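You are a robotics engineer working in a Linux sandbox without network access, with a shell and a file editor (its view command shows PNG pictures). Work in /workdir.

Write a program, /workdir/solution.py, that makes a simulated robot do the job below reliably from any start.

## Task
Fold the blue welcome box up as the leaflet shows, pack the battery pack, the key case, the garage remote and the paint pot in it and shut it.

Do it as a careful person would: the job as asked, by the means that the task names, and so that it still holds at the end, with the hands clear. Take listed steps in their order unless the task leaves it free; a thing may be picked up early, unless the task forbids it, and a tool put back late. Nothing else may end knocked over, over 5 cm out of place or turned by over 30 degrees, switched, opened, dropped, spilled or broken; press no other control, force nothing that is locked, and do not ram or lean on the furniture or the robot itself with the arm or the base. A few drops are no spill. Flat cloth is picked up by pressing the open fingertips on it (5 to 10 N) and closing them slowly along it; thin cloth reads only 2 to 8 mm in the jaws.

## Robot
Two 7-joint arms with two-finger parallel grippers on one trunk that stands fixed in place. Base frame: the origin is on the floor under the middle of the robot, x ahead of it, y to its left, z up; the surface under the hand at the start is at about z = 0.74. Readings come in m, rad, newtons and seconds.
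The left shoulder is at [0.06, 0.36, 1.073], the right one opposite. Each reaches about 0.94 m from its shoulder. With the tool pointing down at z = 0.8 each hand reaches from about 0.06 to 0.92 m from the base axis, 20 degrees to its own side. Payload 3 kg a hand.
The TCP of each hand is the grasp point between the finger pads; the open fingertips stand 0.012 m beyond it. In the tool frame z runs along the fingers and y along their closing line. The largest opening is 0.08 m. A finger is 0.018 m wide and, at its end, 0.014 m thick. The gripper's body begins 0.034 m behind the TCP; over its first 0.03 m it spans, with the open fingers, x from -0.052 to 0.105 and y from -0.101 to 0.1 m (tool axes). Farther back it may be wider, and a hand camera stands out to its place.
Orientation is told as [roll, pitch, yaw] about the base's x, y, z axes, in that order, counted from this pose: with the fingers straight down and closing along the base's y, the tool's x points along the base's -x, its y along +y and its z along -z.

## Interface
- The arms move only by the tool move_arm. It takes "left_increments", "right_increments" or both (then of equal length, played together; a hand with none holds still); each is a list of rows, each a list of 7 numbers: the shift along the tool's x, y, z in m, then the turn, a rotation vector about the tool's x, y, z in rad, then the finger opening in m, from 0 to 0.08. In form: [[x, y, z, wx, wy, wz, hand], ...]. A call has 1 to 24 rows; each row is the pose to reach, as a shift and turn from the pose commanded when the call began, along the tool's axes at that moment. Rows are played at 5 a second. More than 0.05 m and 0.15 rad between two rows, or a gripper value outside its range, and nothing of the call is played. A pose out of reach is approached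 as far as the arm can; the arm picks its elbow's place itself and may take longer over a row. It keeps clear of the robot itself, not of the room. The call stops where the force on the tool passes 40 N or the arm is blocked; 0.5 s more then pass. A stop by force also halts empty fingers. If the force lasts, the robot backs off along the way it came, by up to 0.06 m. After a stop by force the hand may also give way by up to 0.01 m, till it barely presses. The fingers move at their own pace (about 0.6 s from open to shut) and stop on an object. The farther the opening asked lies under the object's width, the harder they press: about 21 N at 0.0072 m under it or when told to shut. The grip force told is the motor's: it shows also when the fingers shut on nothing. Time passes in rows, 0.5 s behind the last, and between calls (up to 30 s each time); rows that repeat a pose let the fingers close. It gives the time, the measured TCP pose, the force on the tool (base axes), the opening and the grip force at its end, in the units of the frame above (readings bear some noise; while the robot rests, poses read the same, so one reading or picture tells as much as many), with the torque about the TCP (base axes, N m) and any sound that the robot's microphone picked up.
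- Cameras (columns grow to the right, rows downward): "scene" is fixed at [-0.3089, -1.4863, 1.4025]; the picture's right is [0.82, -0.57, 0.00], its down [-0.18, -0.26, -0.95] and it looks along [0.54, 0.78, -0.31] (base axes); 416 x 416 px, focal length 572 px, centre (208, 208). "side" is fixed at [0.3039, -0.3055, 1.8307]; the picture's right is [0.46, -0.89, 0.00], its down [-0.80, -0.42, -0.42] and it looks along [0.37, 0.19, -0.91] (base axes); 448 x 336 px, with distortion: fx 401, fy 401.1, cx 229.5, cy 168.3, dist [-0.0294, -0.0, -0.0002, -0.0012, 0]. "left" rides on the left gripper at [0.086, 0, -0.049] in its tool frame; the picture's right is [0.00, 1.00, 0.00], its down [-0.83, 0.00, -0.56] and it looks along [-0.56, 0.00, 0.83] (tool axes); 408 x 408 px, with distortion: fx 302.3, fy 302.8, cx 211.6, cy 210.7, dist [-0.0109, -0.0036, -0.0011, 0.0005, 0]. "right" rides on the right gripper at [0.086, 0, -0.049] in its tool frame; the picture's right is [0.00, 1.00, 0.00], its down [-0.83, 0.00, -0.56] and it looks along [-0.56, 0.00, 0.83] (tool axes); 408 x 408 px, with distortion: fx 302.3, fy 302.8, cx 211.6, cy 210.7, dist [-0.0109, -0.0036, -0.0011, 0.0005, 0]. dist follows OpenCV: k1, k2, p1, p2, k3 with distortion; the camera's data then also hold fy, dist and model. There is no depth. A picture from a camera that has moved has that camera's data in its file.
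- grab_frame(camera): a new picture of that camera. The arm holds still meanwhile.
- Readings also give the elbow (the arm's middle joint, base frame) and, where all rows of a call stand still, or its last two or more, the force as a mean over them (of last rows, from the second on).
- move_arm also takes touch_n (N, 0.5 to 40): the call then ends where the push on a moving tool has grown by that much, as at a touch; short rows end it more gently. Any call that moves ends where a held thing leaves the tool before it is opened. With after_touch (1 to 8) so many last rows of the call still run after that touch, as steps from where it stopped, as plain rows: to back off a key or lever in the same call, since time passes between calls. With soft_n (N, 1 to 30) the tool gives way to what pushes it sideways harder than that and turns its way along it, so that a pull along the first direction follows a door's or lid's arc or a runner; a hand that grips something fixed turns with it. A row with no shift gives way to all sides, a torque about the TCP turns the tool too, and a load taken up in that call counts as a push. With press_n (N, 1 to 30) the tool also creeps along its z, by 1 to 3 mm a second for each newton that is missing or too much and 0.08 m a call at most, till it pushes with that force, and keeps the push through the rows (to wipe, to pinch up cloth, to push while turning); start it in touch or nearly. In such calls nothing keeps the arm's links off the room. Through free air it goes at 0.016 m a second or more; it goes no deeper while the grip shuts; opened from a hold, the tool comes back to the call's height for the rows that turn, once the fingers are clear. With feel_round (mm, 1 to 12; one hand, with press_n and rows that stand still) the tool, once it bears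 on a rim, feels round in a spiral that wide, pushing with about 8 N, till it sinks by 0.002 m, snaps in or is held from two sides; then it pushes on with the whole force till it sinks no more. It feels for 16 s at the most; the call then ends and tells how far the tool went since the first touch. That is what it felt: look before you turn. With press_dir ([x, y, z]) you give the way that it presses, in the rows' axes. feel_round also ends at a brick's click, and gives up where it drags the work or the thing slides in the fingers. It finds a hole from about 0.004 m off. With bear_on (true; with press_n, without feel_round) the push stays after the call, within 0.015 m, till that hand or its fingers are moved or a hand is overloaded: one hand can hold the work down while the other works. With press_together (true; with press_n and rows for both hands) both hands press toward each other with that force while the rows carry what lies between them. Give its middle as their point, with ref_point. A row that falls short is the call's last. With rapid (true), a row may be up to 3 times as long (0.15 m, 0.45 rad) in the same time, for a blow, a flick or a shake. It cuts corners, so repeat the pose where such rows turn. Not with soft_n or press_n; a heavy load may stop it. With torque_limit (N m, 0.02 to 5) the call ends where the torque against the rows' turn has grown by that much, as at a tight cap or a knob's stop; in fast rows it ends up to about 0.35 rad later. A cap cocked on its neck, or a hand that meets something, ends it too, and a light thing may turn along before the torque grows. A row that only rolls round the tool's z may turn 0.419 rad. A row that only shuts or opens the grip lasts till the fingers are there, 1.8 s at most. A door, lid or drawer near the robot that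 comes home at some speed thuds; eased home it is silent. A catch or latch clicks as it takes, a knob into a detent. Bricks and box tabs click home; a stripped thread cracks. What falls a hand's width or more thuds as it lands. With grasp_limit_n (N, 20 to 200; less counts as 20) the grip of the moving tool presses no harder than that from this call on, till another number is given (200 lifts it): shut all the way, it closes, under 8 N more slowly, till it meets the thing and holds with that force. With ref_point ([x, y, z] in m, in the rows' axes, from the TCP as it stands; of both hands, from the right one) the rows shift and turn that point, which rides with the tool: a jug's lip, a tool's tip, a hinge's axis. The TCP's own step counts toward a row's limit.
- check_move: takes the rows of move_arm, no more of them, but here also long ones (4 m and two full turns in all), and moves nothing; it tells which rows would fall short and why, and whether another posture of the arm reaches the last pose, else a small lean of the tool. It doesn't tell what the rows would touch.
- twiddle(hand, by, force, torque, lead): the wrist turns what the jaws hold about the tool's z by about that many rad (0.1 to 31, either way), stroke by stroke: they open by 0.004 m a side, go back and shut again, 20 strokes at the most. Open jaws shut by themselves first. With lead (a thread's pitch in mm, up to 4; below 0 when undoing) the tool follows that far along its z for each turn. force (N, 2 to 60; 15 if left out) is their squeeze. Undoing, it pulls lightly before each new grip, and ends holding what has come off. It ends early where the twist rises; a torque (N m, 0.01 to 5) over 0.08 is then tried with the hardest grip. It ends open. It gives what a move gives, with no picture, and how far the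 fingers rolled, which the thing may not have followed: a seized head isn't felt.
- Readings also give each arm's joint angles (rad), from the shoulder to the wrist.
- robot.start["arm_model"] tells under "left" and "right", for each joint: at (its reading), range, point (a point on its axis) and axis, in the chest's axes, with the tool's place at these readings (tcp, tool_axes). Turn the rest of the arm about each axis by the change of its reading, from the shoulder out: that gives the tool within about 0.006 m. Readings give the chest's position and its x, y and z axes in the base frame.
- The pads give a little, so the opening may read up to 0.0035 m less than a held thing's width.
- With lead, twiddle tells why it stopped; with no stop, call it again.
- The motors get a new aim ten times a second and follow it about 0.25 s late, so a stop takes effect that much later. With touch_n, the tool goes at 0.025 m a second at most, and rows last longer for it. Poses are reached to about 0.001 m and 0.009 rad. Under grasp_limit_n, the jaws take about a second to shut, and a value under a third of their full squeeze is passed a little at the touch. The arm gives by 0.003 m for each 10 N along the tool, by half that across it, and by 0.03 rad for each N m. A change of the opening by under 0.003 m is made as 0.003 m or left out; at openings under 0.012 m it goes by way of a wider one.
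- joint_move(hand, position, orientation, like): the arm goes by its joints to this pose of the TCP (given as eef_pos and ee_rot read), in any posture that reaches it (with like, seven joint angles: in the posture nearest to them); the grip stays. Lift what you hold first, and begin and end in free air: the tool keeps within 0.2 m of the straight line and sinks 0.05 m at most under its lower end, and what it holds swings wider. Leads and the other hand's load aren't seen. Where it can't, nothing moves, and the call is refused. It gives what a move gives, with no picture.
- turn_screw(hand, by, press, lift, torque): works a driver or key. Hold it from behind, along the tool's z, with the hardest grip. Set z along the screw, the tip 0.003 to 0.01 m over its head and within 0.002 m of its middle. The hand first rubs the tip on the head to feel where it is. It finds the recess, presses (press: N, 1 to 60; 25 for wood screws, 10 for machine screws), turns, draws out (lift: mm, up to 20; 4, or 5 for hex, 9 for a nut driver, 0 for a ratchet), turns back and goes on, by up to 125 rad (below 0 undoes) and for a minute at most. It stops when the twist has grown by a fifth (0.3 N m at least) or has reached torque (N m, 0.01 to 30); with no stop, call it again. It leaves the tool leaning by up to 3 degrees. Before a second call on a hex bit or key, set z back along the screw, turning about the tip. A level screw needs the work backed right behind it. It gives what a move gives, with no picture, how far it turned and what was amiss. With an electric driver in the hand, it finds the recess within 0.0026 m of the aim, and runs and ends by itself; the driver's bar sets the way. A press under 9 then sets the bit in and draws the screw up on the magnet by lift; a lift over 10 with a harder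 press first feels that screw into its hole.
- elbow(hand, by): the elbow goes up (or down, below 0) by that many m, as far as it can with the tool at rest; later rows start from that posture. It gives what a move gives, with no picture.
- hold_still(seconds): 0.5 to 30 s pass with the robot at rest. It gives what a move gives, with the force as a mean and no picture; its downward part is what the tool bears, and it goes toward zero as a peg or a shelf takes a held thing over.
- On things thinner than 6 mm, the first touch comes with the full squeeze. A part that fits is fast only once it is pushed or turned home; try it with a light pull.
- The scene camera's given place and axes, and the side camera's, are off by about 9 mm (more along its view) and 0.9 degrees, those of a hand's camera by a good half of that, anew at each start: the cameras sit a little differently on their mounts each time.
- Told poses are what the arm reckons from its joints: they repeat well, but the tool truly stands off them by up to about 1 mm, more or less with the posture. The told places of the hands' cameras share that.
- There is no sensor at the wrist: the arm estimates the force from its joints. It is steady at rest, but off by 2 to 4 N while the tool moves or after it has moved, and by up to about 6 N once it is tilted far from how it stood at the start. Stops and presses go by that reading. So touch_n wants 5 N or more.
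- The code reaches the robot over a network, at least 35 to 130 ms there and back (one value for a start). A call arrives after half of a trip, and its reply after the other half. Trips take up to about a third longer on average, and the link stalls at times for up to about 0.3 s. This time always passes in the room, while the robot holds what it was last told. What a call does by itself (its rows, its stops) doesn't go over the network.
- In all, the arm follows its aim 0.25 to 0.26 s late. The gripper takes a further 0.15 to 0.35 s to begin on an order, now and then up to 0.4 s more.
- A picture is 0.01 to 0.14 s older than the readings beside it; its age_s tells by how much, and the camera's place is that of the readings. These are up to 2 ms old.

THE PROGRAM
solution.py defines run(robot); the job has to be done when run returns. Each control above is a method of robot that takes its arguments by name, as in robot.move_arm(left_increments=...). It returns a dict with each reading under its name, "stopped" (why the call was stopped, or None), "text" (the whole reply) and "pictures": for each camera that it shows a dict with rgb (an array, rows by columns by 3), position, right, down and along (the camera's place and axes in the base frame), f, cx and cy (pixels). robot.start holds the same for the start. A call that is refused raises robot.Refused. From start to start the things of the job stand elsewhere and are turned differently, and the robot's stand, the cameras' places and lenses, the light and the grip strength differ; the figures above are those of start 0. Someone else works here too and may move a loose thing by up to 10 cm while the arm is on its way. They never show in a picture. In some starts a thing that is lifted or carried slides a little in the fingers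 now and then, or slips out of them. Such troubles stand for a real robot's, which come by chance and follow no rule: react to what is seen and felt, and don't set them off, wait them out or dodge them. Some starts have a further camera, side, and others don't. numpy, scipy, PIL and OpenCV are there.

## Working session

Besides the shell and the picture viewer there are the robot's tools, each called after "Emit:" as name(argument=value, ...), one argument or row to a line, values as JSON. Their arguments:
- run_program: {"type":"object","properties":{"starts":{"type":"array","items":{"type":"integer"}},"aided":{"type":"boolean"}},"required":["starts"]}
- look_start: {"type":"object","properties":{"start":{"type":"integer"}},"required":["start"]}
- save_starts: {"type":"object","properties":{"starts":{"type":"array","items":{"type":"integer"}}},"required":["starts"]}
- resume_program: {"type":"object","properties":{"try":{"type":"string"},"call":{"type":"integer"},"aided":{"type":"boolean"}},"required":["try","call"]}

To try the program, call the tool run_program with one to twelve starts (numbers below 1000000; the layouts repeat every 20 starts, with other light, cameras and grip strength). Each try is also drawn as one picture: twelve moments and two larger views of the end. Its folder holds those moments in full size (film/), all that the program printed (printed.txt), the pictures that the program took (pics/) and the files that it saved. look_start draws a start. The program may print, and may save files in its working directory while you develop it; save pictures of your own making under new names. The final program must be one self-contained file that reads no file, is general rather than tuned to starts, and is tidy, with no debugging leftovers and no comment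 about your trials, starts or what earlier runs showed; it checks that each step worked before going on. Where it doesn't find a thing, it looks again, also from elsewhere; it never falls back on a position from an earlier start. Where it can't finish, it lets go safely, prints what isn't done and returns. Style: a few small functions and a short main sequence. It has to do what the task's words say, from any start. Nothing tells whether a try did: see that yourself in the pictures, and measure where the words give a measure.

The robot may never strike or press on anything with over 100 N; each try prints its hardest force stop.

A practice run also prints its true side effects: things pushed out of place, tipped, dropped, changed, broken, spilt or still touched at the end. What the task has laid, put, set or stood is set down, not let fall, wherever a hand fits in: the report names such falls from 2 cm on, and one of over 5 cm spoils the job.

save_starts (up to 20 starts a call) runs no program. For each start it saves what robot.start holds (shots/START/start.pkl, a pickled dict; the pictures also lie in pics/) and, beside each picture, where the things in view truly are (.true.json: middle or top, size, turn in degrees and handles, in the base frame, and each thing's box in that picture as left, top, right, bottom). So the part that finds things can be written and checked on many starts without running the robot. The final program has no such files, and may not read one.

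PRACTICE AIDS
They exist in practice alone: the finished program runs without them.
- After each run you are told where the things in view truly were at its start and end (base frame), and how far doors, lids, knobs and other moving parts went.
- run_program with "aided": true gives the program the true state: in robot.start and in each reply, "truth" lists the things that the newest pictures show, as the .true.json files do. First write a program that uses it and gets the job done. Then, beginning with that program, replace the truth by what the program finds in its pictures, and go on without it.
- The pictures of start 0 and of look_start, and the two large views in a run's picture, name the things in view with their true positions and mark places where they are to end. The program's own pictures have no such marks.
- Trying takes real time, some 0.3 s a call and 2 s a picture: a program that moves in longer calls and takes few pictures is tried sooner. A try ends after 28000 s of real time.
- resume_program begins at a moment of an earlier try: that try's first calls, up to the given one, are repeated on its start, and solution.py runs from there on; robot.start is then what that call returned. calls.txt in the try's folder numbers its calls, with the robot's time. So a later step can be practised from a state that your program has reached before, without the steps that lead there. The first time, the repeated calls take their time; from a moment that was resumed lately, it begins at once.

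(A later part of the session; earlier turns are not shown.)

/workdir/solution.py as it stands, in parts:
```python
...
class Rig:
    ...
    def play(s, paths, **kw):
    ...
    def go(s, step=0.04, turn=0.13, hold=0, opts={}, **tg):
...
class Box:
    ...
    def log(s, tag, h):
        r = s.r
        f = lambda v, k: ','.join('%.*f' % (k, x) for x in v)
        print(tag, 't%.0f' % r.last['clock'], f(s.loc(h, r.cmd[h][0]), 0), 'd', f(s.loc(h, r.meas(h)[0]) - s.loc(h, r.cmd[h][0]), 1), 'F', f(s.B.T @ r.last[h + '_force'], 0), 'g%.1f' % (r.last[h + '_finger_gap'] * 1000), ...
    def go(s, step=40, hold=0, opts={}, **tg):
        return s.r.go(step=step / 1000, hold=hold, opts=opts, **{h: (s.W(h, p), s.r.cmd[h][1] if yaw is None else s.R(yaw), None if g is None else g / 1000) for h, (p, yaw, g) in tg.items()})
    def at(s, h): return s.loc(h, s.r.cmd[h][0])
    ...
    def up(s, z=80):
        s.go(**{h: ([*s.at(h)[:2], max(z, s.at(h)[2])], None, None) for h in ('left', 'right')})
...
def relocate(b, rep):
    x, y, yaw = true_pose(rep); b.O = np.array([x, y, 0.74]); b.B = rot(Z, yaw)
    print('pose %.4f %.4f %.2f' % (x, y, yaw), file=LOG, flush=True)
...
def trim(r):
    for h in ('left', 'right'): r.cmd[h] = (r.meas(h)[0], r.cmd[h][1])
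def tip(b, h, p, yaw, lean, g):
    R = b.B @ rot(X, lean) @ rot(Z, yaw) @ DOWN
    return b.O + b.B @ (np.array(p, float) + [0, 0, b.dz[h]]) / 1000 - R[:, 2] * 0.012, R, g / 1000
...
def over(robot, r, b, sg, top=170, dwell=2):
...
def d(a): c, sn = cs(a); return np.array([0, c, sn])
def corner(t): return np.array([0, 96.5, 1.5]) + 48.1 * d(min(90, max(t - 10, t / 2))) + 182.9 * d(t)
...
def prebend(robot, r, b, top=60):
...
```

Emit:
resume_program(
  try="016_start8",
  call=174,
  aided=true,
)

```text
start 8: the program ran to its end; ended at 427 s after 125 calls; force stops 0; side effects: hb box lid is still touched; hb box flap is still touched; picture: runs/028_start8/film.png
truly, at the start (base frame, m): blue welcome box middle [0.51, -0.053, 0.741], turned 5.0 degrees; battery pack middle [0.555, 0.378, 0.748], turned 77.0 degrees; blue welcome box inside top [0.51, -0.052, 0.743], turned 5.0 degrees; key case middle [0.606, -0.316, 0.749], turned -86.0 degrees; garage remote middle [0.548, -0.416, 0.748], turned 29.0 degrees; paint pot middle [0.714, 0.418, 0.75], turned -119.0 degrees; blue welcome box lid middle [0.489, 0.182, 0.741], turned to 0.0 degrees (shut 90.0, open 0.0); blue welcome box right lid wing middle [0.595, 0.195, 0.741], turned to 0.0 degrees (shut 90.0, open 0.0); blue welcome box lid flap middle [0.48, 0.293, 0.741], turned to 0.0 degrees (shut 90.0, open 0.0); blue welcome box left lid wing middle [0.384, 0.176, 0.741], turned to 0.0 degrees (shut 90.0, open 0.0); blue welcome box back wall middle [0.5, 0.067, 0.741], turned to -0.0 degrees (shut 90.0, open 0.0); blue welcome box inner wall middle [0.526, -0.228, 0.741], turned to 0.0 degrees (shut 90.0, open 0.0); blue welcome box right back ear middle [0.615, 0.077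, 0.741], turned to 0.0 degrees (shut 90.0, open 0.0); blue welcome box wall top middle [0.524, -0.201, 0.741], turned to -0.0 degrees (shut 90.0, open 0.0); blue welcome box front wall middle [0.521, -0.174, 0.741], turned to -0.0 degrees (shut 90.0, open 0.0); blue welcome box left front ear middle [0.406, -0.186, 0.741], turned to -0.0 degrees (shut 90.0, open 0.0)
truly, at the end (base frame, m): blue welcome box middle [0.524, -0.09, 0.741], turned 5.0 degrees; battery pack middle [0.489, -0.054, 0.751], turned 94.0 degrees; blue welcome box inside top [0.523, -0.089, 0.743], turned 5.0 degrees; key case middle [0.493, -0.13, 0.752], turned -86.0 degrees; garage remote middle [0.56, -0.046, 0.751], turned 5.0 degrees; paint pot middle [0.562, -0.122, 0.753], turned -115.0 degrees; blue welcome box lid flap middle [0.527, -0.135, 0.908], turned to 90.9 degrees (shut 90.0, open 0.0); blue welcome box lid middle [0.521, -0.058, 0.856], turned to 43.0 degrees (shut 90.0, open 0.0); blue welcome box right lid wing middle [0.617, -0.064, 0.846], turned to 63.3 degrees (shut 90.0, open 0.0); blue welcome box wall top middle [0.532, -0.184, 0.79], turned to 81.2 degrees (shut 90.0, open 0.0); blue welcome box left lid wing middle [0.427, -0.08, 0.847], turned to 62.8 degrees (shut 90.0, open 0.0); blue welcome box inner wall middle [0.531, -0.18, 0.767], turned to 97.8 degrees (shut 90.0, open 0.0); blue welcome box front wall middle [0.532, -0.187, 0.766], turned to 89.5 degrees (shut 90.0, open 0.0); blue welcome box right side middle [0.615, -0.082, 0.766], turned to 88.4 degrees (shut 90.0, open 0.0); blue welcome box left side middle [0.432, -0.098, 0.766], turned to 88.4 degrees (shut 90.0, open 0.0); blue welcome box back wall middle [0.515, 0.006, 0.766], turned to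 90.7 degrees (shut 90.0, open 0.0)
truly, parts that move: blue welcome box lid turns from 90 (shut) to 0 (open) degrees: 0 at the start, 0 to 43 on the way, 43 at the end; blue welcome box right lid wing turns from 90 (shut) to 0 (open) degrees: 0 at the start, 0 to 133.1 on the way, 63.3 at the end; blue welcome box lid flap turns from 90 (shut) to 0 (open) degrees: 0 at the start, 0 to 172 on the way, 90.9 at the end; blue welcome box left lid wing turns from 90 (shut) to 0 (open) degrees: 0 at the start, 0 to 128.7 on the way, 62.8 at the end; blue welcome box back wall turns from 90 (shut) to 0 (open) degrees: -0 at the start, -0.1 to 90.7 on the way, 90.7 at the end; blue welcome box inner wall turns from 90 (shut) to 0 (open) degrees: 0 at the start, 0 to 98.2 on the way, 97.8 at the end; blue welcome box right back ear turns from 90 (shut) to 0 (open) degrees: 0 at the start, 0 to 89.2 on the way, 89 at the end; blue welcome box wall top turns from 90 (shut) to 0 (open) degrees: -0 at the start, -0 to 85.4 on the way, 81.2 at the end
```

```bash
cd /workdir; grep -v -E '^(roll|arc (3|6|9)[0-9] .* -?1[0-9][0-9],296|\[)' runs/028_start8/log.txt | cut -c1-170 | tail -75
```

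```text
pose 0.5181 -0.0580 5.74
grip t248 0,-93,6 d -0.6,-0.1,-0.4 F -3,0,1 g9.1 fw=89.5 iw=95.2 lfe=89.7 ls=88.8 lf=58.4 rs=88.8 wt=85.4 | box [0.518, -0.058, 0.742] 6 0
pin t253 101,245,-7 d 0.5,-0.1,10.0 F -6,5,26 g79.9 rbe=89.1 | box [0.518, -0.058, 0.742] 5 0
back t260 0,-93,6 d -0.9,-1.3,1.2 F -1,-3,0 g9.1 l=0.9 rlw=0.1 wt=84.6 | box [0.519, -0.059, 0.743] 5 0
unpin t261 101,245,60 d -0.2,-0.4,-0.1 F 1,-1,0 g79.9 l=0.2 rlw=8.6 | box [0.518, -0.058, 0.742] 6 0
pin t270 -101,245,-7 d 0.0,0.2,9.7 F -6,4,29 g79.9 lbe=90.8
back t278 0,-93,6 d -0.7,-1.1,1.0 F -0,-6,1 g9.1 iw=96.8 llw=0 l=0.1 | box [0.518, -0.059, 0.742] 6 0
unpin t279 -101,245,60 d -0.3,-0.3,-0.3 F -1,0,-0 g79.9 llw=8.6 | box [0.518, -0.058, 0.742] 6 0
off t281 0,-93,70 d -0.5,-0.5,0.5 F -2,-0,-0 g40.3 wt=82.4 | box [0.518, -0.058, 0.741] 6 0
pose 0.5185 -0.0581 5.66
hold t287 12,188,-8 d 0.4,0.5,10.9 F -6,-8,23 g79.7 | box [0.519, -0.058, 0.742] 6 0
edge t288 -136,296,2 d -2.3,0.5,-0.3 F -5,2,0 g0.0 
arc 53 t291 -119,296,25 d -4.3,1.6,-1.0 F -9,4,1 g0.0 llw=43.7
arc 73 t293 -108,296,31 d -3.3,1.4,1.1 F -8,4,5 g0.0 llw=66.7
arc 94 t294 -95,296,33 d -2.0,0.0,1.0 F -4,-1,2 g0.0 llw=89.6
arc 114 t295 -85,296,31 d -0.9,0.2,1.5 F -2,1,5 g0.0 llw=109.7
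arc 135 t297 -77,296,24 d -0.1,-0.4,2.6 F 1,1,6 g0.0 llw=128.7
free t298 -108,296,63 d 0.1,-0.1,-0.4 F 0,1,0 g0.0 llw=66.2
pose 0.5199 -0.0575 5.30
hold t304 -12,188,-8 d 1.1,0.2,10.6 F -8,-7,24 g79.9 
edge t306 136,296,2 d 2.4,-0.1,1.3 F 9,0,0 g0.0 rlw=11 | box [0.521, -0.057, 0.742] 5 0
arc 53 t308 119,296,25 d 3.8,0.7,2.7 F 10,1,3 g0.0 rlw=52
arc 73 t310 108,296,31 d 2.0,0.5,3.3 F 7,4,5 g0.0 rlw=75
arc 94 t311 95,296,33 d 1.6,-0.0,2.3 F 6,3,4 g0.0 rlw=95.6
arc 114 t312 85,296,31 d 1.0,-0.1,1.9 F 4,1,2 g0.0 rlw=114.9
arc 135 t314 77,296,24 d 0.4,-0.6,2.7 F 1,2,7 g0.0 rlw=133.1
free t316 108,296,63 d -0.5,-0.7,0.5 F 1,1,0 g0.0 rlw=68.7
pose 0.5209 -0.0567 5.80
flap t325 0,304,7 d 0.5,-0.2,1.3 F -1,4,4 g79.7 lf=172
free t327 -0,344,63 d -0.3,-0.3,-0.8 F 0,2,-1 g79.7 lf=89 rlw=68.3
grip t334 78,429,4 d -0.5,-0.3,-0.2 F -1,-0,0 g52.8 | box [0.521, -0.057, 0.742] 6 0
set t341 -31,39,7 d -0.8,0.0,0.4 F 0,-0,-2 g52.8 | box [0.521, -0.057, 0.741] 6 0
open t342 -31,39,7 d -0.1,0.1,0.3 F 1,1,-1 g60.7 
grip t350 240,453,4 d 0.2,-0.1,-0.2 F 1,0,0 g40.3 
set t357 35,-36,7 d -0.1,0.4,0.5 F 1,-0,-1 g40.3 
open t358 35,-36,7 d 0.0,0.4,0.6 F 1,-0,-1 g50.4 
grip t366 58,-267,4 d -0.5,-0.2,0.5 F -1,-1,1 g44.4 
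set t372 -34,-36,7 d -0.0,0.1,0.2 F -1,-0,1 g44.4 
open t373 -34,-36,7 d -0.2,0.0,0.1 F -1,-0,1 g53.5 
grip t381 -9,-360,4 d -1.1,-1.1,0.3 F -3,-1,1 g33.4 
set t387 39,39,7 d -0.2,0.3,2.3 F -1,-1,3 g33.1 
open t388 39,39,7 d 0.1,0.7,0.3 F -0,-0,0 g42.2 
pinch t396 -0,328,18 d -0.9,-0.2,-0.3 F -0,3,-0 g2.6 iw=98.1 lf=90.3 | box [0.52, -0.057, 0.741] 6 0
lift t398 0,196,212 d -0.8,-1.2,-0.0 F 0,1,-2 g2.6 l=16 lf=61.2 | box [0.521, -0.057, 0.742] 6 0
open t402 0,316,78 d -0.7,-1.1,0.6 F 1,1,-1 g39.6 l=2.1 lf=80.3 | box [0.521, -0.056, 0.741] 6 0
off t404 0,316,118 d -1.3,-1.5,-0.0 F 2,-0,1 g39.6 wt=81.2 | box [0.52, -0.057, 0.741] 6 0
pose 0.5205 -0.0567 5.43
behind [0.2471, 0.4058, 1.337] t412 0,308,42 d 0.3,1.0,0.0 F 1,1,-2 g69.6 bw=10.9 l=1.7 lf=89.1 | box [0.52, -0.056, 0.741] 6 0
arc 40 t414 -0,253,154 d 0.3,1.0,-0.3 F 2,-0,-1 g69.8 bw=31.2 l=8.2 | box [0.52, -0.057, 0.741] 6 0
arc 70 t417 -0,152,214 d 1.1,1.6,0.3 F 1,1,-1 g69.8 bw=56.6 l=14.1 | box [0.521, -0.056, 0.741] 5 0
arc 100 t419 -0,37,210 d 1.2,1.7,-0.7 F 1,1,-1 g69.8 bw=87.9 l=12.8
arc 130 t420 0,-36,168 d 1.3,2.1,-0.2 F 2,2,1 g69.8 bw=90.5 l=39.2
f off t422 0,-36,168 d 1.1,2.0,0.1 F 1,1,-0 g69.8 
arc 133 t424 -0,-42,160 d 0.7,1.0,0.4 F 0,0,0 g69.8 l=41.4 | box [0.521, -0.059, 0.741] 5 0
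arc 136 t425 -0,-49,152 d 0.9,0.5,-0.3 F 2,2,0 g69.8 l=41.9 rlw=67.7 | box [0.521, -0.069, 0.741] 5 0
arc 139 t425 0,-55,144 d 1.2,1.3,1.1 F 1,2,4 g70.1 llw=65.7 rlw=67 | box [0.522, -0.077, 0.741] 5 0
arc 142 t426 -0,-60,136 d 1.5,1.6,2.8 F 0,5,6 g70.6 llw=64.9 l=42.5 rlw=65.7 | box [0.523, -0.084, 0.741] 5 0
arc 145 t427 -0,-65,127 d 2.3,0.2,7.5 F 1,6,15 g70.3 llw=63.1 l=43 lf=90.9 rlw=63.7 | box [0.524, -0.09, 0.741] 5 0
```

```bash
cd /workdir
cat > dev/lib8.py <<'EOF'
def lidpt(t, s, w=-1.5): return corner(t) + (s - 182.9) * d(t) + w * d(t + 90)
def edgeB(b, Q, lean): return tip(b, 'left', Q + 8.8 * d(lean), -90, lean, 80)
def edgeF(b, Q, lean): return tip(b, 'right', Q - 8.8 * d(lean), 90, lean, 80)
def hold(b, t): return edgeB(b, lidpt(t, 52), np.interp(t, [140, 165], [-25, -3]))
def lift_lid(robot, r, b):
    h = 'left'
    def stop(lean): return edgeF(b, np.array([0, -98.5, 42]), lean)
    def Q(t, k, lean): return corner(t) + 1.5 * d(max(t - 90, lean)) - k * d(max(t, 90 + lean))
    b.go(right=((0, -115, 80), 90, 80), left=((0, 400, 110), -90, 80)); trim(r)
    relocate(b, robot.grab_frame(camera='right'))
    def on(t):
        lean = np.interp(t, [50, 90], [-33, -25])
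        return edgeB(b, Q(t, np.interp(t, [30, 50, 85, 105, 123], [4.5, 9, 20, 40, 131]), lean), lean)
    b.go(step=25, right=((0, -112, 42), 90, 80)); r.go(right=stop(15), left=edgeB(b, Q(9, -75, -33) + 12 * d(-33), -33)); trim(r)
    r.go(step=.015, left=edgeB(b, Q(9, 4.5, -33) + 8 * d(-33), -33)); b.log('behind %s' % r.last['left_elbow'], h)
    for seg in np.array_split(np.r_[10:106:5, 107:124:2], 5):
        r.play({h: [on(t) for t in seg], 'right': [stop(np.interp(t, [40, 90], [15, 40])) for t in seg]}); b.log('arc %d' % seg[-1], h)
    r.go(right=tip(b, 'right', (0, -200, 100), 90, 30, 80)); b.log('f off', h)
def tuck(robot, r, b, t0):
    h = 'left'
    for seg in np.array_split(np.linspace(t0, 164, 9)[1:], 2):
        r.play({h: [hold(b, t) for t in seg]}); b.log('arc %d' % seg[-1], h)
    def on(t, th, rho): return edgeF(b, corner(t) + rho * d(t + th) + 1.5 * d(t + th - 90), 15)
    relocate(b, robot.grab_frame(camera='right'))
    r.go(right=on(164, 0, 40)); r.go(right=on(164, 45, 32))
    for seg in np.array_split(np.linspace(55, 108, 9), 3):
        r.play({'right': [on(164, th, np.interp(th, [55, 108], [30, 23])) for th in seg]}); b.log('tuck %d %s' % (seg[-1], r.last['left_force']), 'right')
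    for seg in ((165.5, 167), (168.5, 170, 171)):
        r.play({h: [hold(b, t) for t in seg], 'right': [on(t, 272 - t, 23 - (t - 164) * .6) for t in seg]}); b.log('enter %d %s' % (seg[-1], r.last['left_force']), 'right')
    robot.grab_frame(camera='right')
    r.go(right=edgeF(b, np.array([0, -105, 65]), 15)); b.log('let', h)
    r.go(right=tip(b, 'right', (0, -110, 100), 90, 0, 80)); r.go(right=tip(b, 'right', (0, -80, 100), 90, 0, 80))
    for z in (70, 60, 54, 51, 47):
        r.go(step=.006, right=tip(b, 'right', (0, -84, z), 90, 0, 80)); b.log('press', 'right')
    b.go(left=((0, 125, 75), -90, 80)); b.go(left=((0, 125, 38), -90, 80))
    for y in (110, 106, 104):
        b.go(step=4, left=((0, y, 38), -90, 80)); b.log('square', h)
    b.go(left=((0, 125, 38), -90, 80)); b.log('b off', h)
    b.up(100); b.log('off', h)
    for k in range(3):
        r.last = robot.hold_still(seconds=15); b.go(left=(b.at(h), None, None)); b.log('later', h)
    robot.grab_frame(camera='scene'); robot.grab_frame(camera='right'); robot.grab_frame(camera='left')
EOF
cat > dev/e19.py <<'EOF'
EPS = 0.3
def run(robot):
    r = Rig(robot); b = Box(r, 0.522, -0.054, 5.67); b.dz = {'left': 0.1, 'right': -0.7}
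    prebend(robot, r, b, 75); lift_lid(robot, r, b); tuck(robot, r, b, 123)
EOF
cat dev/lib[0-8].py dev/e19.py > solution.py
```

```text
(no output)
```

Emit:
resume_program(
  try="023_start8",
  call=267,
  aided=true,
)

```text
start 8: the program ran to its end; ended at 486 s after 54 calls; force stops 0; side effects: hb box lid is still touched; hb remote was dropped, not set down; garage remote was let fall 5 cm into its place; picture: runs/029_start8/film.png
truly, at the start (base frame, m): blue welcome box middle [0.51, -0.053, 0.741], turned 5.0 degrees; battery pack middle [0.555, 0.378, 0.748], turned 77.0 degrees; blue welcome box inside top [0.51, -0.052, 0.743], turned 5.0 degrees; key case middle [0.606, -0.316, 0.749], turned -86.0 degrees; garage remote middle [0.548, -0.416, 0.748], turned 29.0 degrees; paint pot middle [0.714, 0.418, 0.75], turned -119.0 degrees; blue welcome box lid middle [0.489, 0.182, 0.741], turned to 0.0 degrees (shut 90.0, open 0.0); blue welcome box right lid wing middle [0.595, 0.195, 0.741], turned to 0.0 degrees (shut 90.0, open 0.0); blue welcome box lid flap middle [0.48, 0.293, 0.741], turned to 0.0 degrees (shut 90.0, open 0.0); blue welcome box left lid wing middle [0.384, 0.176, 0.741], turned to 0.0 degrees (shut 90.0, open 0.0); blue welcome box back wall middle [0.5, 0.067, 0.741], turned to -0.0 degrees (shut 90.0, open 0.0); blue welcome box inner wall middle [0.526, -0.228, 0.741], turned to 0.0 degrees (shut 90.0, open 0.0); blue welcome box right back ear middle [0.615, 0.077, 0.741], turned to 0.0 degrees (shut 90.0, open 0.0); blue welcome box wall top middle [0.524, -0.201, 0.741], turned to -0.0 degrees (shut 90.0, open 0.0); blue welcome box front wall middle [0.521, -0.174, 0.741], turned to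 -0.0 degrees (shut 90.0, open 0.0); blue welcome box left front ear middle [0.406, -0.186, 0.741], turned to -0.0 degrees (shut 90.0, open 0.0)
truly, at the end (base frame, m): blue welcome box middle [0.525, -0.087, 0.741], turned 5.0 degrees; battery pack middle [0.49, -0.047, 0.751], turned 95.0 degrees; blue welcome box inside top [0.525, -0.086, 0.743], turned 5.0 degrees; key case middle [0.495, -0.124, 0.752], turned -85.0 degrees; garage remote middle [0.545, -0.425, 0.748], turned 35.0 degrees; paint pot middle [0.563, -0.115, 0.753], turned -114.0 degrees; blue welcome box lid flap middle [0.533, -0.182, 0.844], turned to -6.1 degrees (shut 90.0, open 0.0); blue welcome box wall top middle [0.533, -0.18, 0.79], turned to 80.9 degrees (shut 90.0, open 0.0); blue welcome box inner wall middle [0.533, -0.177, 0.767], turned to 98.2 degrees (shut 90.0, open 0.0); blue welcome box lid middle [0.524, -0.076, 0.813], turned to 79.1 degrees (shut 90.0, open 0.0); blue welcome box front wall middle [0.533, -0.184, 0.766], turned to 89.5 degrees (shut 90.0, open 0.0); blue welcome box back wall middle [0.516, 0.011, 0.766], turned to 85.9 degrees (shut 90.0, open 0.0); blue welcome box left back ear middle [0.452, 0.0, 0.766], turned to 89.2 degrees (shut 90.0, open 0.0); blue welcome box right back ear middle [0.581, 0.012, 0.766], turned to 89.2 degrees (shut 90.0, open 0.0); blue welcome box left lid wing middle [0.437, -0.092, 0.796], turned to 87.8 degrees (shut 90.0, open 0.0); blue welcome box right lid wing middle [0.611, -0.076, 0.796], turned to 89.4 degrees (shut 90.0, open 0.0)
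truly, parts that move: blue welcome box lid turns from 90 (shut) to 0 (open) degrees: 0 at the start, -1.9 to 92 on the way, 79.1 at the end; blue welcome box right lid wing turns from 90 (shut) to 0 (open) degrees: 0 at the start, 0 to 89.5 on the way, 89.4 at the end; blue welcome box lid flap turns from 90 (shut) to 0 (open) degrees: 0 at the start, -46.6 to 112.2 on the way, -6.1 at the end; blue welcome box left lid wing turns from 90 (shut) to 0 (open) degrees: 0 at the start, 0 to 88 on the way, 87.8 at the end; blue welcome box back wall turns from 90 (shut) to 0 (open) degrees: -0 at the start, -0 to 90.5 on the way, 85.9 at the end; blue welcome box inner wall turns from 90 (shut) to 0 (open) degrees: 0 at the start, 0 to 98.2 on the way, 98.2 at the end; blue welcome box right back ear turns from 90 (shut) to 0 (open) degrees: 0 at the start, 0 to 90.2 on the way, 89.2 at the end; blue welcome box wall top turns from 90 (shut) to 0 (open) degrees: -0 at the start, -0 to 83 on the way, 80.9 at the end
```

```bash
cd /workdir; cut -c1-170 runs/029_start8/log.txt | tail -40
```

```text
pinch t384 -0,327,18 d -0.1,0.3,0.0 F 2,-0,1 g2.6 fw=89.6 lbe=90.5 llw=87.9 ls=88.8 lf=89.6 rbe=88.8 rlw=89.5 rs=88.8 wt=83 | box [0.522, -0.054, 0.741] 6 0
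lift t386 -0,148,233 d -0.3,-0.2,-0.3 F 0,1,-1 g2.6 l=12.3 lf=49.5 | box [0.521, -0.055, 0.741] 6 0
open t390 0,316,78 d -0.5,0.3,-0.2 F -0,1,0 g39.6 l=-1 lf=58.5 wt=82.5 | box [0.521, -0.054, 0.741] 6 0
off t392 -0,316,118 d 0.0,0.0,-0.7 F 1,1,1 g39.6 wt=81.5 | box [0.521, -0.055, 0.741] 6 0
pose 0.5209 -0.0550 5.56
behind [0.2571, 0.447, 1.318] t400 0,345,18 d -0.1,0.1,-0.5 F 1,1,-1 g79.7 iw=97.5 l=-1.9 lf=62.6
arc 35 t401 0,302,114 d -0.6,0.1,-0.6 F 1,0,-1 g79.7 l=1.8 lf=58.4
arc 65 t403 0,211,188 d -0.1,0.1,-0.2 F 2,1,-2 g79.7 bw=56.5 l=7.9
arc 95 t405 -0,102,197 d -0.5,-0.1,-0.5 F -1,0,1 g79.7 bw=85.1 l=10.2
arc 113 t407 0,71,140 d -0.3,0.2,0.2 F 2,0,1 g79.7 bw=90.5 iw=98 l=22.2 rbe=90.1 wt=81.1 | box [0.521, -0.055, 0.741] 5 0
arc 123 t408 0,83,89 d -0.2,0.3,-0.2 F 1,1,1 g79.7 l=31.7 | box [0.521, -0.056, 0.741] 5 0
f off t410 0,83,89 d -0.3,-0.0,0.3 F 0,2,0 g79.7 l=25.1 lf=57.5 | box [0.521, -0.062, 0.741] 5 0
arc 143 t411 0,68,78 d -0.3,0.1,0.4 F 1,3,3 g79.7 l=41.9 | box [0.522, -0.068, 0.741] 5 0
arc 164 t412 -0,57,65 d 0.4,0.4,1.4 F 1,1,2 g79.7 l=64.9 | box [0.522, -0.071, 0.741] 5 0
pose 0.5223 -0.0707 5.08
tuck 68 [2.0, 1.2, 2.5] t417 0,-109,76 d 1.3,-0.1,-0.2 F -1,-1,3 g79.9 l=65.4 lf=59.3
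tuck 88 [0.7, 2.7, 4.9] t418 -0,-100,73 d 0.6,-0.3,-0.5 F -3,-2,2 g79.9 l=63.6 lf=75.9
tuck 108 [0.1, 4.5, 7.1] t419 -0,-92,74 d 0.4,-0.8,-0.3 F -0,-3,2 g79.9 l=61.8 lf=87.6
enter 167 [-2.3, 6.4, 10.2] t420 0,-94,67 d 0.3,-0.6,-0.2 F 0,-2,1 g79.9 l=63.6 lf=112.2 | box [0.524, -0.087, 0.741] 5 0
enter 171 [-0.4, 6.0, 11.9] t421 0,-97,57 d 0.1,-1.0,-0.3 F -2,-5,1 g79.9 l=67.5 lf=111.8 | box [0.525, -0.087, 0.741] 5 0
let t422 0,55,59 d 0.8,0.3,4.6 F 2,4,9 g79.7 l=69.2 lf=85.9
press t427 0,-84,70 d 0.1,-0.5,-0.8 F -2,-2,3 g79.9 lbe=91 l=83.7 lf=57.9
press t428 0,-84,60 d 0.1,-1.1,0.4 F -2,-2,5 g79.9 l=86.5 lf=36.5
press t429 0,-84,54 d 0.2,-0.7,1.8 F -4,-4,9 g79.9 bw=89.9 lbe=90 l=88.6 lf=11.5 rbe=89.5
press t429 0,-84,51 d 0.2,-0.7,4.2 F -6,-4,14 g79.9 l=89 lf=3.9
press t430 0,-84,47 d 0.3,-0.6,4.6 F -6,-5,16 g79.9 bw=89.5 lbe=89.5 l=90.4 lf=-38.9
square t434 0,110,38 d 0.4,-0.3,0.5 F 1,-0,0 g79.7 bw=88.8 l=91.5 lf=-46 rs=89.2
square t435 -0,106,38 d 0.5,0.3,0.2 F 0,-0,-0 g79.7 
square t436 0,104,38 d 0.7,0.8,0.4 F 1,-1,-0 g79.7 
b off t436 -0,125,38 d 0.4,-0.8,0.6 F 0,1,1 g79.7 bw=88.4 l=92 lf=-46.6
off t437 -0,125,100 d 0.7,0.5,0.5 F 2,1,0 g79.7 bw=85.9 l=79 lf=-6.1 rs=88.7
later t454 -0,125,100 d 0.9,0.3,0.2 F 2,1,0 g79.7 
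later t470 -0,125,100 d 0.9,0.3,0.2 F 2,1,0 g79.7 
later t486 -0,125,100 d 0.9,0.3,0.2 F 2,1,0 g79.7 
```

```bash
cd /workdir; ls runs/029_start8/film runs/029_start8/pics | head -80; tail -60 runs/029_start8/calls.txt | cut -c1-100 | head -40
```

```text
runs/029_start8/film:
00_377s.png
01_398s.png
02_398s.png
03_419s.png
04_419s.png
05_453s.png
06_453s.png
07_486s.png
08_486s.png
09_486s.png
10_486s.png
11_486s.png

runs/029_start8/pics:
327_right.json
327_right.png
340_right.json
340_right.png
349_right.json
349_right.png
373_scene.json
373_scene.png
374_right.json
374_right.png
375_left.json
375_left.png
262 370.1 s move_arm
263 372.9 s move_arm
264 374.2 s move_arm
265 375.4 s move_arm
266 376.9 s move_arm
267 377.9 s move_arm
268 381.0 s move_arm
269 382.3 s move_arm
270 383.6 s move_arm
271 386.3 s move_arm
272 388.5 s move_arm
273 389.8 s move_arm
274 391.1 s move_arm
275 392.0 s move_arm
276 395.2 s move_arm
277 395.2 s grab_frame
278 396.2 s move_arm
279 397.8 s move_arm
280 399.5 s move_arm
281 401.3 s move_arm
282 403.0 s move_arm
283 404.8 s move_arm
284 406.6 s move_arm
285 408.1 s move_arm
286 409.5 s move_arm
287 410.9 s move_arm
288 412.2 s move_arm
289 412.3 s grab_frame
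290 414.3 s move_arm
291 415.8 s move_arm
292 417.0 s move_arm
293 418.1 s move_arm
294 419.3 s move_arm
295 420.2 s move_arm
296 421.4 s move_arm
297 421.4 s grab_frame
298 422.2 s move_arm
299 424.1 s move_arm
300 425.0 s move_arm
301 426.8 s move_arm
```

View /workdir/runs/029_start8/film.png

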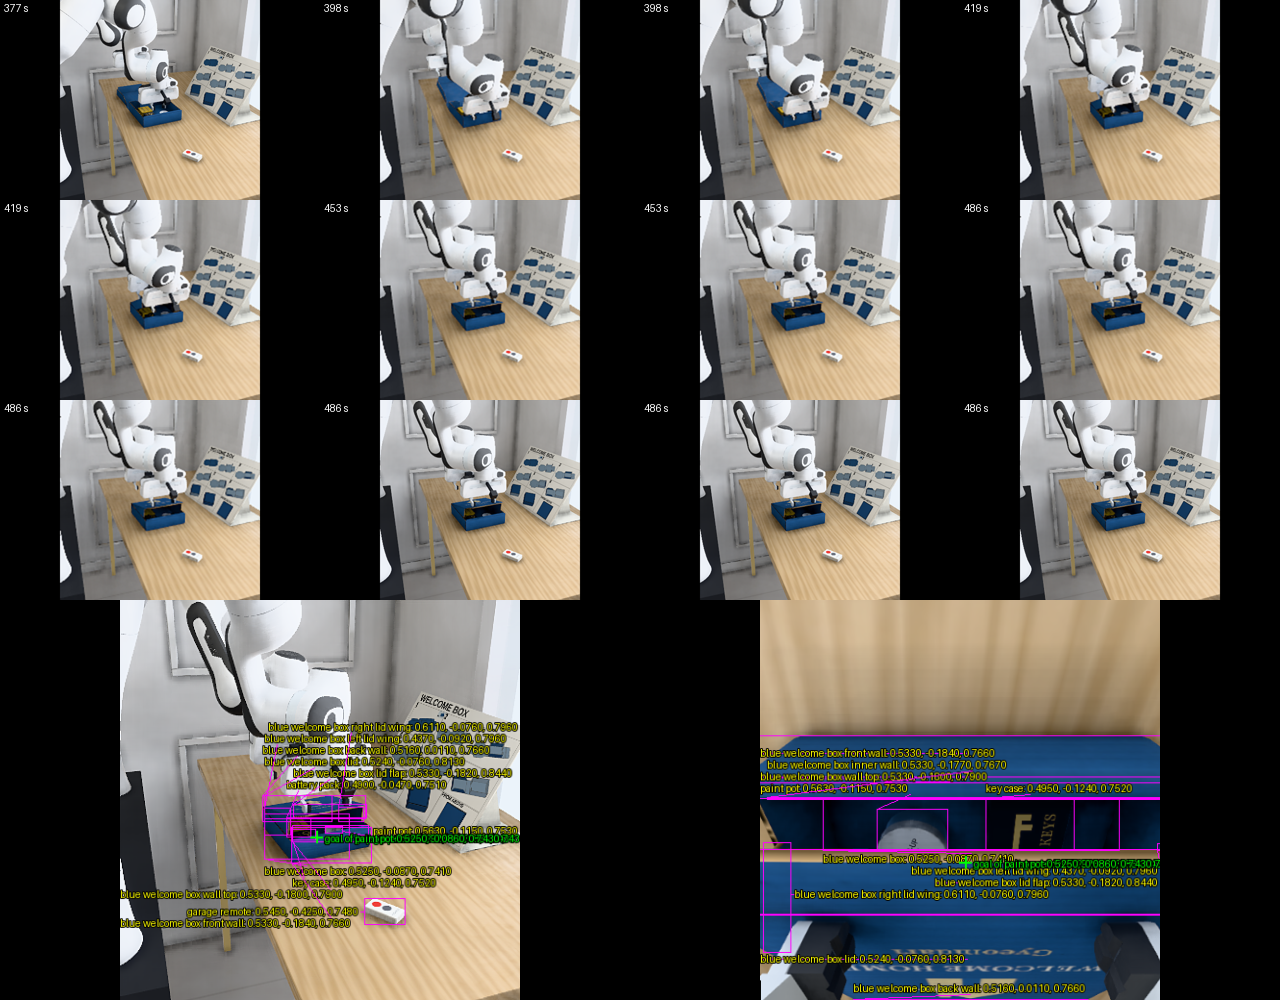

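```bash
cd /workdir; python3 - <<'EOF'
s=open('dev/lib8.py').read()
s=s.replace("lidpt(t, 52), np.interp","lidpt(t, np.interp(t, [132, 156], [148, 55])), np.interp")
s=s.replace("[30, 50, 85, 105, 123], [4.5, 9, 20, 40, 131]","[30, 50, 85, 105], [4.5, 9, 20, 35]").replace("np.r_[10:106:5, 107:124:2], 5","np.r_[10:131:5], 2")
s=s.replace("np.linspace(t0, 164, 9)[1:], 2","np.linspace(t0, 164, 13)[1:], 4").replace("    r.go(right=on(164, 0, 40));","    r.go(right=on(164, 0, 40), left=hold(b, 164));").replace("b.up(100)","b.up(130)")
open('dev/lib8.py','w').write(s)
EOF
sed -i 's/b, 123)/b, 130)/' dev/e19.py; cat dev/lib[0-8].py dev/e19.py > solution.py
```

```text
(no output)
```

Emit:
resume_program(
  try="023_start8",
  call=267,
  aided=true,
)

```text
start 8: the program ran to its end; ended at 486 s after 53 calls; force stops 0; side effects: hb box flap is still touched; hb remote was dropped, not set down; garage remote was let fall 5 cm into its place; picture: runs/030_start8/film.png
truly, at the start (base frame, m): blue welcome box middle [0.51, -0.053, 0.741], turned 5.0 degrees; battery pack middle [0.555, 0.378, 0.748], turned 77.0 degrees; blue welcome box inside top [0.51, -0.052, 0.743], turned 5.0 degrees; key case middle [0.606, -0.316, 0.749], turned -86.0 degrees; garage remote middle [0.548, -0.416, 0.748], turned 29.0 degrees; paint pot middle [0.714, 0.418, 0.75], turned -119.0 degrees; blue welcome box lid middle [0.489, 0.182, 0.741], turned to 0.0 degrees (shut 90.0, open 0.0); blue welcome box right lid wing middle [0.595, 0.195, 0.741], turned to 0.0 degrees (shut 90.0, open 0.0); blue welcome box lid flap middle [0.48, 0.293, 0.741], turned to 0.0 degrees (shut 90.0, open 0.0); blue welcome box left lid wing middle [0.384, 0.176, 0.741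], turned to 0.0 degrees (shut 90.0, open 0.0); blue welcome box back wall middle [0.5, 0.067, 0.741], turned to -0.0 degrees (shut 90.0, open 0.0); blue welcome box inner wall middle [0.526, -0.228, 0.741], turned to 0.0 degrees (shut 90.0, open 0.0); blue welcome box right back ear middle [0.615, 0.077, 0.741], turned to 0.0 degrees (shut 90.0, open 0.0); blue welcome box wall top middle [0.524, -0.201, 0.741], turned to -0.0 degrees (shut 90.0, open 0.0); blue welcome box front wall middle [0.521, -0.174, 0.741], turned to -0.0 degrees (shut 90.0, open 0.0); blue welcome box left front ear middle [0.406, -0.186, 0.741], turned to -0.0 degrees (shut 90.0, open 0.0)
truly, at the end (base frame, m): blue welcome box middle [0.52, -0.046, 0.741], turned 6.0 degrees; battery pack middle [0.485, -0.009, 0.751], turned 96.0 degrees; blue welcome box inside top [0.52, -0.044, 0.743], turned 6.0 degrees; key case middle [0.491, -0.086, 0.752], turned -84.0 degrees; garage remote middle [0.545, -0.425, 0.748], turned 35.0 degrees; paint pot middle [0.559, -0.08, 0.753], turned -114.0 degrees; blue welcome box lid flap middle [0.528, -0.13, 0.867], turned to 24.1 degrees (shut 90.0, open 0.0); blue welcome box wall top middle [0.529, -0.139, 0.79], turned to 89.3 degrees (shut 90.0, open 0.0); blue welcome box lid middle [0.518, -0.028, 0.828], turned to 70.5 degrees (shut 90.0, open 0.0); blue welcome box front wall middle [0.529, -0.142, 0.766], turned to 89.4 degrees (shut 90.0, open 0.0); blue welcome box back wall middle [0.51, 0.053, 0.766], turned to 84.4 degrees (shut 90.0, open 0.0); blue welcome box right back ear middle [0.575, 0.054, 0.766], turned to 89.1 degrees (shut 90.0, open 0.0); blue welcome box left back ear middle [0.446, 0.041, 0.766], turned to 89.1 degrees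 (shut 90.0, open 0.0); blue welcome box right lid wing middle [0.606, -0.03, 0.812], turned to 89.1 degrees (shut 90.0, open 0.0); blue welcome box left lid wing middle [0.432, -0.047, 0.812], turned to 87.8 degrees (shut 90.0, open 0.0); blue welcome box right side middle [0.611, -0.037, 0.766], turned to 89.1 degrees (shut 90.0, open 0.0)
truly, parts that move: blue welcome box lid turns from 90 (shut) to 0 (open) degrees: 0 at the start, -1.9 to 91.8 on the way, 70.5 at the end; blue welcome box right lid wing turns from 90 (shut) to 0 (open) degrees: 0 at the start, 0 to 89.5 on the way, 89.1 at the end; blue welcome box lid flap turns from 90 (shut) to 0 (open) degrees: 0 at the start, 0 to 89.7 on the way, 24.1 at the end; blue welcome box left lid wing turns from 90 (shut) to 0 (open) degrees: 0 at the start, 0 to 88 on the way, 87.8 at the end; blue welcome box back wall turns from 90 (shut) to 0 (open) degrees: -0 at the start, -0 to 90.5 on the way, 84.4 at the end; blue welcome box inner wall turns from 90 (shut) to 0 (open) degrees: 0 at the start, 0 to 97.7 on the way, 97.7 at the end; blue welcome box right back ear turns from 90 (shut) to 0 (open) degrees: 0 at the start, 0 to 90.4 on the way, 89.1 at the end; blue welcome box wall top turns from 90 (shut) to 0 (open) degrees: -0 at the start, -0 to 89.4 on the way, 89.3 at the end
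```

```bash
cd /workdir; cut -c1-170 runs/030_start8/log.txt | tail -30
```

```text
off t392 -0,316,118 d 0.1,-0.1,-0.5 F 0,-0,1 g39.6 wt=81.6
pose 0.5211 -0.0540 5.74
behind [0.257, 0.4469, 1.3179] t399 0,345,18 d 0.2,-0.2,-0.7 F 0,-1,-0 g79.7 iw=97.5 l=-1.9 lf=61.9
arc 70 t402 -0,193,194 d 0.2,0.2,-0.3 F 1,1,-2 g79.7 bw=60.8 l=9 lf=58.4
arc 130 t405 -0,16,159 d -0.5,0.7,-0.4 F 1,1,-1 g79.7 bw=90.5 l=39.1 | box [0.521, -0.055, 0.741] 6 0
f off t407 -0,16,159 d -0.3,0.6,-0.8 F 1,0,-0 g79.7 
arc 138 t408 -0,19,127 d -0.1,0.9,-0.2 F -0,0,1 g79.7 l=47.6
arc 147 t409 -0,34,96 d 0.2,0.1,-0.1 F 1,2,1 g79.4 l=56.4 lf=57.8 rbe=90 | box [0.521, -0.054, 0.741] 6 0
arc 155 t410 0,56,73 d -0.3,0.7,-0.0 F 2,0,1 g79.4 bw=89.4 l=66.4 rbe=89.5
arc 164 t411 -0,54,66 d 0.1,0.5,-0.4 F -2,1,2 g79.7 bw=90.5 l=73.6 rbe=90
pose 0.5209 -0.0540 5.74
tuck 68 [0.2, 1.5, 1.4] t416 0,-109,76 d 0.3,-0.2,-0.4 F -2,0,2 g79.7 bw=89.8 l=74.6 lf=67.6 rbe=89.6
tuck 88 [0.3, 1.4, 1.0] t417 0,-100,73 d 0.2,0.2,0.5 F -2,-2,3 g79.4 bw=87.7 l=77.3 lf=82.7
tuck 108 [0.2, 0.5, 0.5] t418 0,-92,74 d 0.5,-0.7,-0.1 F -2,-2,4 g79.4 bw=86.2 lbe=89.3 l=80.8 lf=75 | box [0.52, -0.047, 0.741] 6 0
enter 167 [1.5, 0.9, 0.5] t419 -0,-94,67 d -0.7,-0.5,0.2 F -1,-1,4 g79.4 bw=86.6 l=82.8 lf=68.7
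enter 171 [0.5, 0.7, 0.5] t420 0,-97,57 d 0.5,-0.9,0.9 F -1,-1,5 g79.4 l=85.8 lf=60 | box [0.52, -0.046, 0.741] 6 0
let t421 -0,52,59 d 0.2,0.8,-0.4 F 2,0,0 g79.7 bw=86.9 lf=58.8
press t425 -0,-84,70 d 0.0,0.1,-0.6 F -2,-1,1 g79.4 bw=87.6 l=86.4 lf=54.2
press t426 -0,-84,60 d 0.3,-0.8,1.2 F -3,-2,4 g79.7 l=88.9 lf=35.6
press t427 -0,-84,54 d 0.0,-0.7,2.6 F -3,-3,8 g79.7 l=90.4 lf=15.3
press t428 -0,-84,51 d 0.4,-0.8,4.5 F -5,-4,14 g79.7 l=90.9 lf=9.1
press t428 -0,-84,47 d 0.4,-0.4,7.8 F -8,-5,22 g79.7 l=91.4 lf=2.4 wt=83.1
square t432 0,110,38 d 0.9,5.6,-0.4 F -1,17,5 g79.7 lbe=90 lf=2 rbe=90 rs=89.1 wt=89.1 | box [0.521, -0.047, 0.741] 6 0
square t433 -0,106,38 d 1.3,7.9,-0.5 F -1,22,6 g79.7 bw=88 lbe=90.4 l=91 rbe=90.4 | box [0.522, -0.049, 0.741] 6 0
square t434 -0,104,38 d 1.6,8.5,-0.4 F -2,23,8 g79.7 bw=88.8 l=90.2 lf=1.7 rbe=90 wt=89.4
b off t435 -0,125,38 d -0.5,-0.8,-1.2 F 1,-0,-1 g79.7 bw=87.2 fw=90 lbe=89.4 l=91.8 lf=1.4 rbe=89.4
off t436 -0,125,130 d -0.1,-0.5,-1.4 F 1,0,1 g79.7 bw=84.5 fw=89.4 l=70.7 lf=23 | box [0.52, -0.046, 0.741] 6 0
later t453 -0,125,130 d 0.5,-0.0,0.0 F 1,1,1 g79.7 lbe=89.1 lf=23.9 rbe=89.1 rlw=89.1
later t469 -0,125,130 d 0.4,-0.1,-0.1 F 1,1,1 g79.7 
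later t486 -0,125,130 d 0.4,-0.1,-0.1 F 1,1,1 g79.7 
```

```bash
cd /workdir; cat > dev/e20.py <<'EOF'
EPS = 0.5
def run(robot):
    r = Rig(robot); b = Box(r, 0.522, -0.054, 5.67); b.dz = {'left': 0.1, 'right': -0.7}
    b.go(left=((0, 260, 80), -90, 80), right=((0, -93, 80), 90, 80)); trim(r)
    b.go(step=10, right=((0, -93, 53), 90, 80), left=((0, 260, 8), -90, 80)); b.log('free', 'left')
    b.go(step=4, right=((0, -93, 40), 90, 80)); b.log('hold', 'right')
    for lean, z in ((0, -1), (-15, 1.3), (0, 1.5)):
        for y in (260, 268, 276, 268, 260):
            r.go(step=.004, left=tip(b, 'left', (0, y, z), -90, lean, 80)); b.log('drag %d %s' % (lean, r.last['left_force']), 'left')
        r.last = robot.hold_still(seconds=5); b.log('wait', 'left')
        r.go(left=tip(b, 'left', (0, 260, 12), -90, lean, 80)); b.log('free', 'left')
    b.go(right=((0, -93, 80), 90, 80))
    for y in (260, 268, 276, 268, 260):
        r.go(step=.004, left=tip(b, 'left', (0, y, -5), -90, 0, 80)); b.log('table %s' % r.last['left_force'], 'left')
    b.up()
EOF
cat dev/lib[0-8].py dev/e20.py > solution.py
```

```text
(no output)
```

Emit:
resume_program(
  try="023_start8",
  call=267,
  aided=true,
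)

```text
start 8: the program ran to its end; ended at 425 s after 31 calls; force stops 0; side effects: hb remote was dropped, not set down; garage remote was let fall 5 cm into its place; picture: runs/031_start8/film.png
truly, at the start (base frame, m): blue welcome box middle [0.51, -0.053, 0.741], turned 5.0 degrees; battery pack middle [0.555, 0.378, 0.748], turned 77.0 degrees; blue welcome box inside top [0.51, -0.052, 0.743], turned 5.0 degrees; key case middle [0.606, -0.316, 0.749], turned -86.0 degrees; garage remote middle [0.548, -0.416, 0.748], turned 29.0 degrees; paint pot middle [0.714, 0.418, 0.75], turned -119.0 degrees; blue welcome box lid middle [0.489, 0.182, 0.741], turned to 0.0 degrees (shut 90.0, open 0.0); blue welcome box right lid wing middle [0.595, 0.195, 0.741], turned to 0.0 degrees (shut 90.0, open 0.0); blue welcome box lid flap middle [0.48, 0.293, 0.741], turned to 0.0 degrees (shut 90.0, open 0.0); blue welcome box left lid wing middle [0.384, 0.176, 0.741], turned to 0.0 degrees (shut 90.0, open 0.0); blue welcome box back wall middle [0.5, 0.067, 0.741], turned to -0.0 degrees (shut 90.0, open 0.0); blue welcome box inner wall middle [0.526, -0.228, 0.741], turned to 0.0 degrees (shut 90.0, open 0.0); blue welcome box right back ear middle [0.615, 0.077, 0.741], turned to 0.0 degrees (shut 90.0, open 0.0); blue welcome box wall top middle [0.524, -0.201, 0.741], turned to -0.0 degrees (shut 90.0, open 0.0); blue welcome box front wall middle [0.521, -0.174, 0.741], turned to -0.0 degrees (shut 90.0, open 0.0); blue welcome box left front ear middle [0.406, -0.186, 0.741], turned to -0.0 degrees (shut 90.0, open 0.0)
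truly, at the end (base frame, m): blue welcome box middle [0.525, -0.052, 0.741], turned 6.0 degrees; battery pack middle [0.49, -0.016, 0.751], turned 96.0 degrees; blue welcome box inside top [0.524, -0.05, 0.743], turned 6.0 degrees; key case middle [0.496, -0.091, 0.752], turned -84.0 degrees; garage remote middle [0.545, -0.425, 0.748], turned 35.0 degrees; paint pot middle [0.563, -0.082, 0.753], turned -114.0 degrees; blue welcome box wall top middle [0.534, -0.145, 0.79], turned to 88.0 degrees (shut 90.0, open 0.0); blue welcome box front wall middle [0.535, -0.148, 0.766], turned to 89.4 degrees (shut 90.0, open 0.0); blue welcome box lid middle [0.5, 0.183, 0.741], turned to 0.0 degrees (shut 90.0, open 0.0); blue welcome box lid flap middle [0.49, 0.284, 0.758], turned to 58.2 degrees (shut 90.0, open 0.0); blue welcome box left lid wing middle [0.413, 0.177, 0.76], turned to 87.9 degrees (shut 90.0, open 0.0); blue welcome box right lid wing middle [0.586, 0.195, 0.76], turned to 89.5 degrees (shut 90.0, open 0.0); blue welcome box left side middle [0.433, -0.061, 0.766], turned to 89.0 degrees (shut 90.0, open 0.0); blue welcome box right side middle [0.616, -0.042, 0.766], turned to 89.0 degrees (shut 90.0, open 0.0); blue welcome box back wall middle [0.512, 0.068, 0.741], turned to -0.0 degrees (shut 90.0, open 0.0); blue welcome box left back ear middle [0.45, 0.034, 0.766], turned to 90.7 degrees (shut 90.0, open 0.0)
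truly, parts that move: blue welcome box lid turns from 90 (shut) to 0 (open) degrees: 0 at the start, 0 to 0 on the way, 0 at the end; blue welcome box right lid wing turns from 90 (shut) to 0 (open) degrees: 0 at the start, 0 to 89.5 on the way, 89.5 at the end; blue welcome box lid flap turns from 90 (shut) to 0 (open) degrees: 0 at the start, 0 to 58.3 on the way, 58.2 at the end; blue welcome box left lid wing turns from 90 (shut) to 0 (open) degrees: 0 at the start, 0 to 88 on the way, 87.9 at the end; blue welcome box back wall turns from 90 (shut) to 0 (open) degrees: -0 at the start, -0 to -0 on the way, -0 at the end; blue welcome box inner wall turns from 90 (shut) to 0 (open) degrees: 0 at the start, 0 to 0 on the way, 0 at the end; blue welcome box right back ear turns from 90 (shut) to 0 (open) degrees: 0 at the start, 0 to 89.1 on the way, 89 at the end; blue welcome box wall top turns from 90 (shut) to 0 (open) degrees: -0 at the start, -0 to 88 on the way, 88 at the end
```

```bash
cd /workdir; cut -c1-170 runs/031_start8/log.txt | tail -32
```

```text
free t381 -0,260,8 d -0.0,-1.1,-0.3 F 2,1,1 g79.9 fw=89.5 llw=88 ls=88.7 lf=58.3 rbe=89.1 rlw=89.5 rs=88.7 wt=83 | box [0.522, -0.054, 0.741] 6 0
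hold t383 0,-93,40 d 0.1,0.4,11.2 F -11,-3,28 g79.9 fw=90.3 wt=85.7
drag 0 [0.1, 1.3, 10.5] t384 -0,260,-1 d -0.0,-0.9,4.0 F 0,1,10 g79.7 wt=86.7
drag 0 [0.3, -5.1, 9.4] t385 0,268,-1 d 0.2,-3.4,4.3 F -0,-5,9 g79.9 
drag 0 [0.8, -6.1, 8.8] t386 -0,276,-1 d -0.2,-3.5,4.0 F 0,-6,9 g79.9 
drag 0 [0.0, 8.0, 9.5] t387 0,268,-1 d 0.4,1.9,4.1 F 1,8,9 g79.7 
drag 0 [0.2, 7.4, 11.8] t388 -0,260,-1 d 0.7,2.0,4.2 F 1,7,12 g79.9 
wait t393 -0,260,-1 d 0.8,1.9,4.1 F 1,7,11 g79.9 
free t395 -0,260,12 d -0.1,-0.6,0.1 F 0,-1,-1 g79.9 wt=87.4
drag -15 [-1.4, 1.0, 11.0] t396 -0,263,1 d 0.2,-1.7,4.1 F -1,1,11 g79.7 
drag -15 [1.9, -5.3, 7.6] t397 -0,271,1 d 0.8,-4.8,4.1 F 1,-5,8 g79.9 
drag -15 [1.1, -7.8, 8.0] t398 -0,279,1 d 1.0,-4.3,4.2 F 0,-8,8 g79.9 
drag -15 [-0.2, 6.3, 9.1] t399 -0,271,1 d 1.5,1.1,4.1 F 0,6,9 g79.9 
drag -15 [-0.3, 6.8, 9.9] t400 -0,263,1 d 0.9,1.5,4.2 F 0,7,10 g79.7 
wait t405 -0,263,1 d 1.4,0.7,3.9 F 1,7,9 g79.9 | box [0.523, -0.054, 0.741] 6 0
free t406 -0,263,12 d -0.1,-1.4,-0.3 F 1,0,-2 g79.9 
drag 0 [1.5, 1.7, 3.9] t407 -0,260,2 d 0.3,-1.5,1.6 F 2,2,4 g79.9 
drag 0 [1.6, -3.2, 3.6] t408 0,268,2 d 0.6,-2.6,1.9 F 1,-3,4 g79.9 
drag 0 [0.3, -3.7, 4.4] t409 -0,276,2 d 0.3,-3.3,1.5 F -0,-4,4 g79.9 
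drag 0 [0.4, 4.0, 5.1] t410 0,268,2 d 0.6,-0.1,1.7 F 1,4,5 g79.9 
drag 0 [-2.4, 4.7, 5.7] t411 -0,260,2 d 0.6,-0.4,1.7 F -2,5,6 g79.9 
wait t417 -0,260,2 d 0.5,-0.5,1.7 F -2,4,6 g79.9 
free t418 -0,260,12 d 0.2,-1.7,0.0 F 2,-1,-1 g79.9 
table [-4.9, 1.9, 22.4] t420 -0,260,-5 d 0.8,-1.6,7.8 F -5,2,22 g79.9 fw=89.4 wt=88 | box [0.523, -0.055, 0.741] 6 0
table [0.4, -8.3, 19.2] t421 0,268,-5 d 1.2,-6.4,8.0 F -0,-8,19 g79.9 | box [0.523, -0.051, 0.741] 6 0
table [1.7, -9.1, 17.8] t422 -0,276,-5 d 1.9,-6.1,8.0 F 1,-9,18 g79.9 | box [0.523, -0.044, 0.741] 6 0
table [-3.8, 9.0, 21.7] t423 0,268,-5 d 1.9,1.7,7.9 F -3,9,22 g79.9 
table [-0.9, 9.4, 21.9] t424 -0,260,-5 d 2.9,1.7,7.9 F 0,9,22 g79.9 | box [0.525, -0.051, 0.741] 6 0
```

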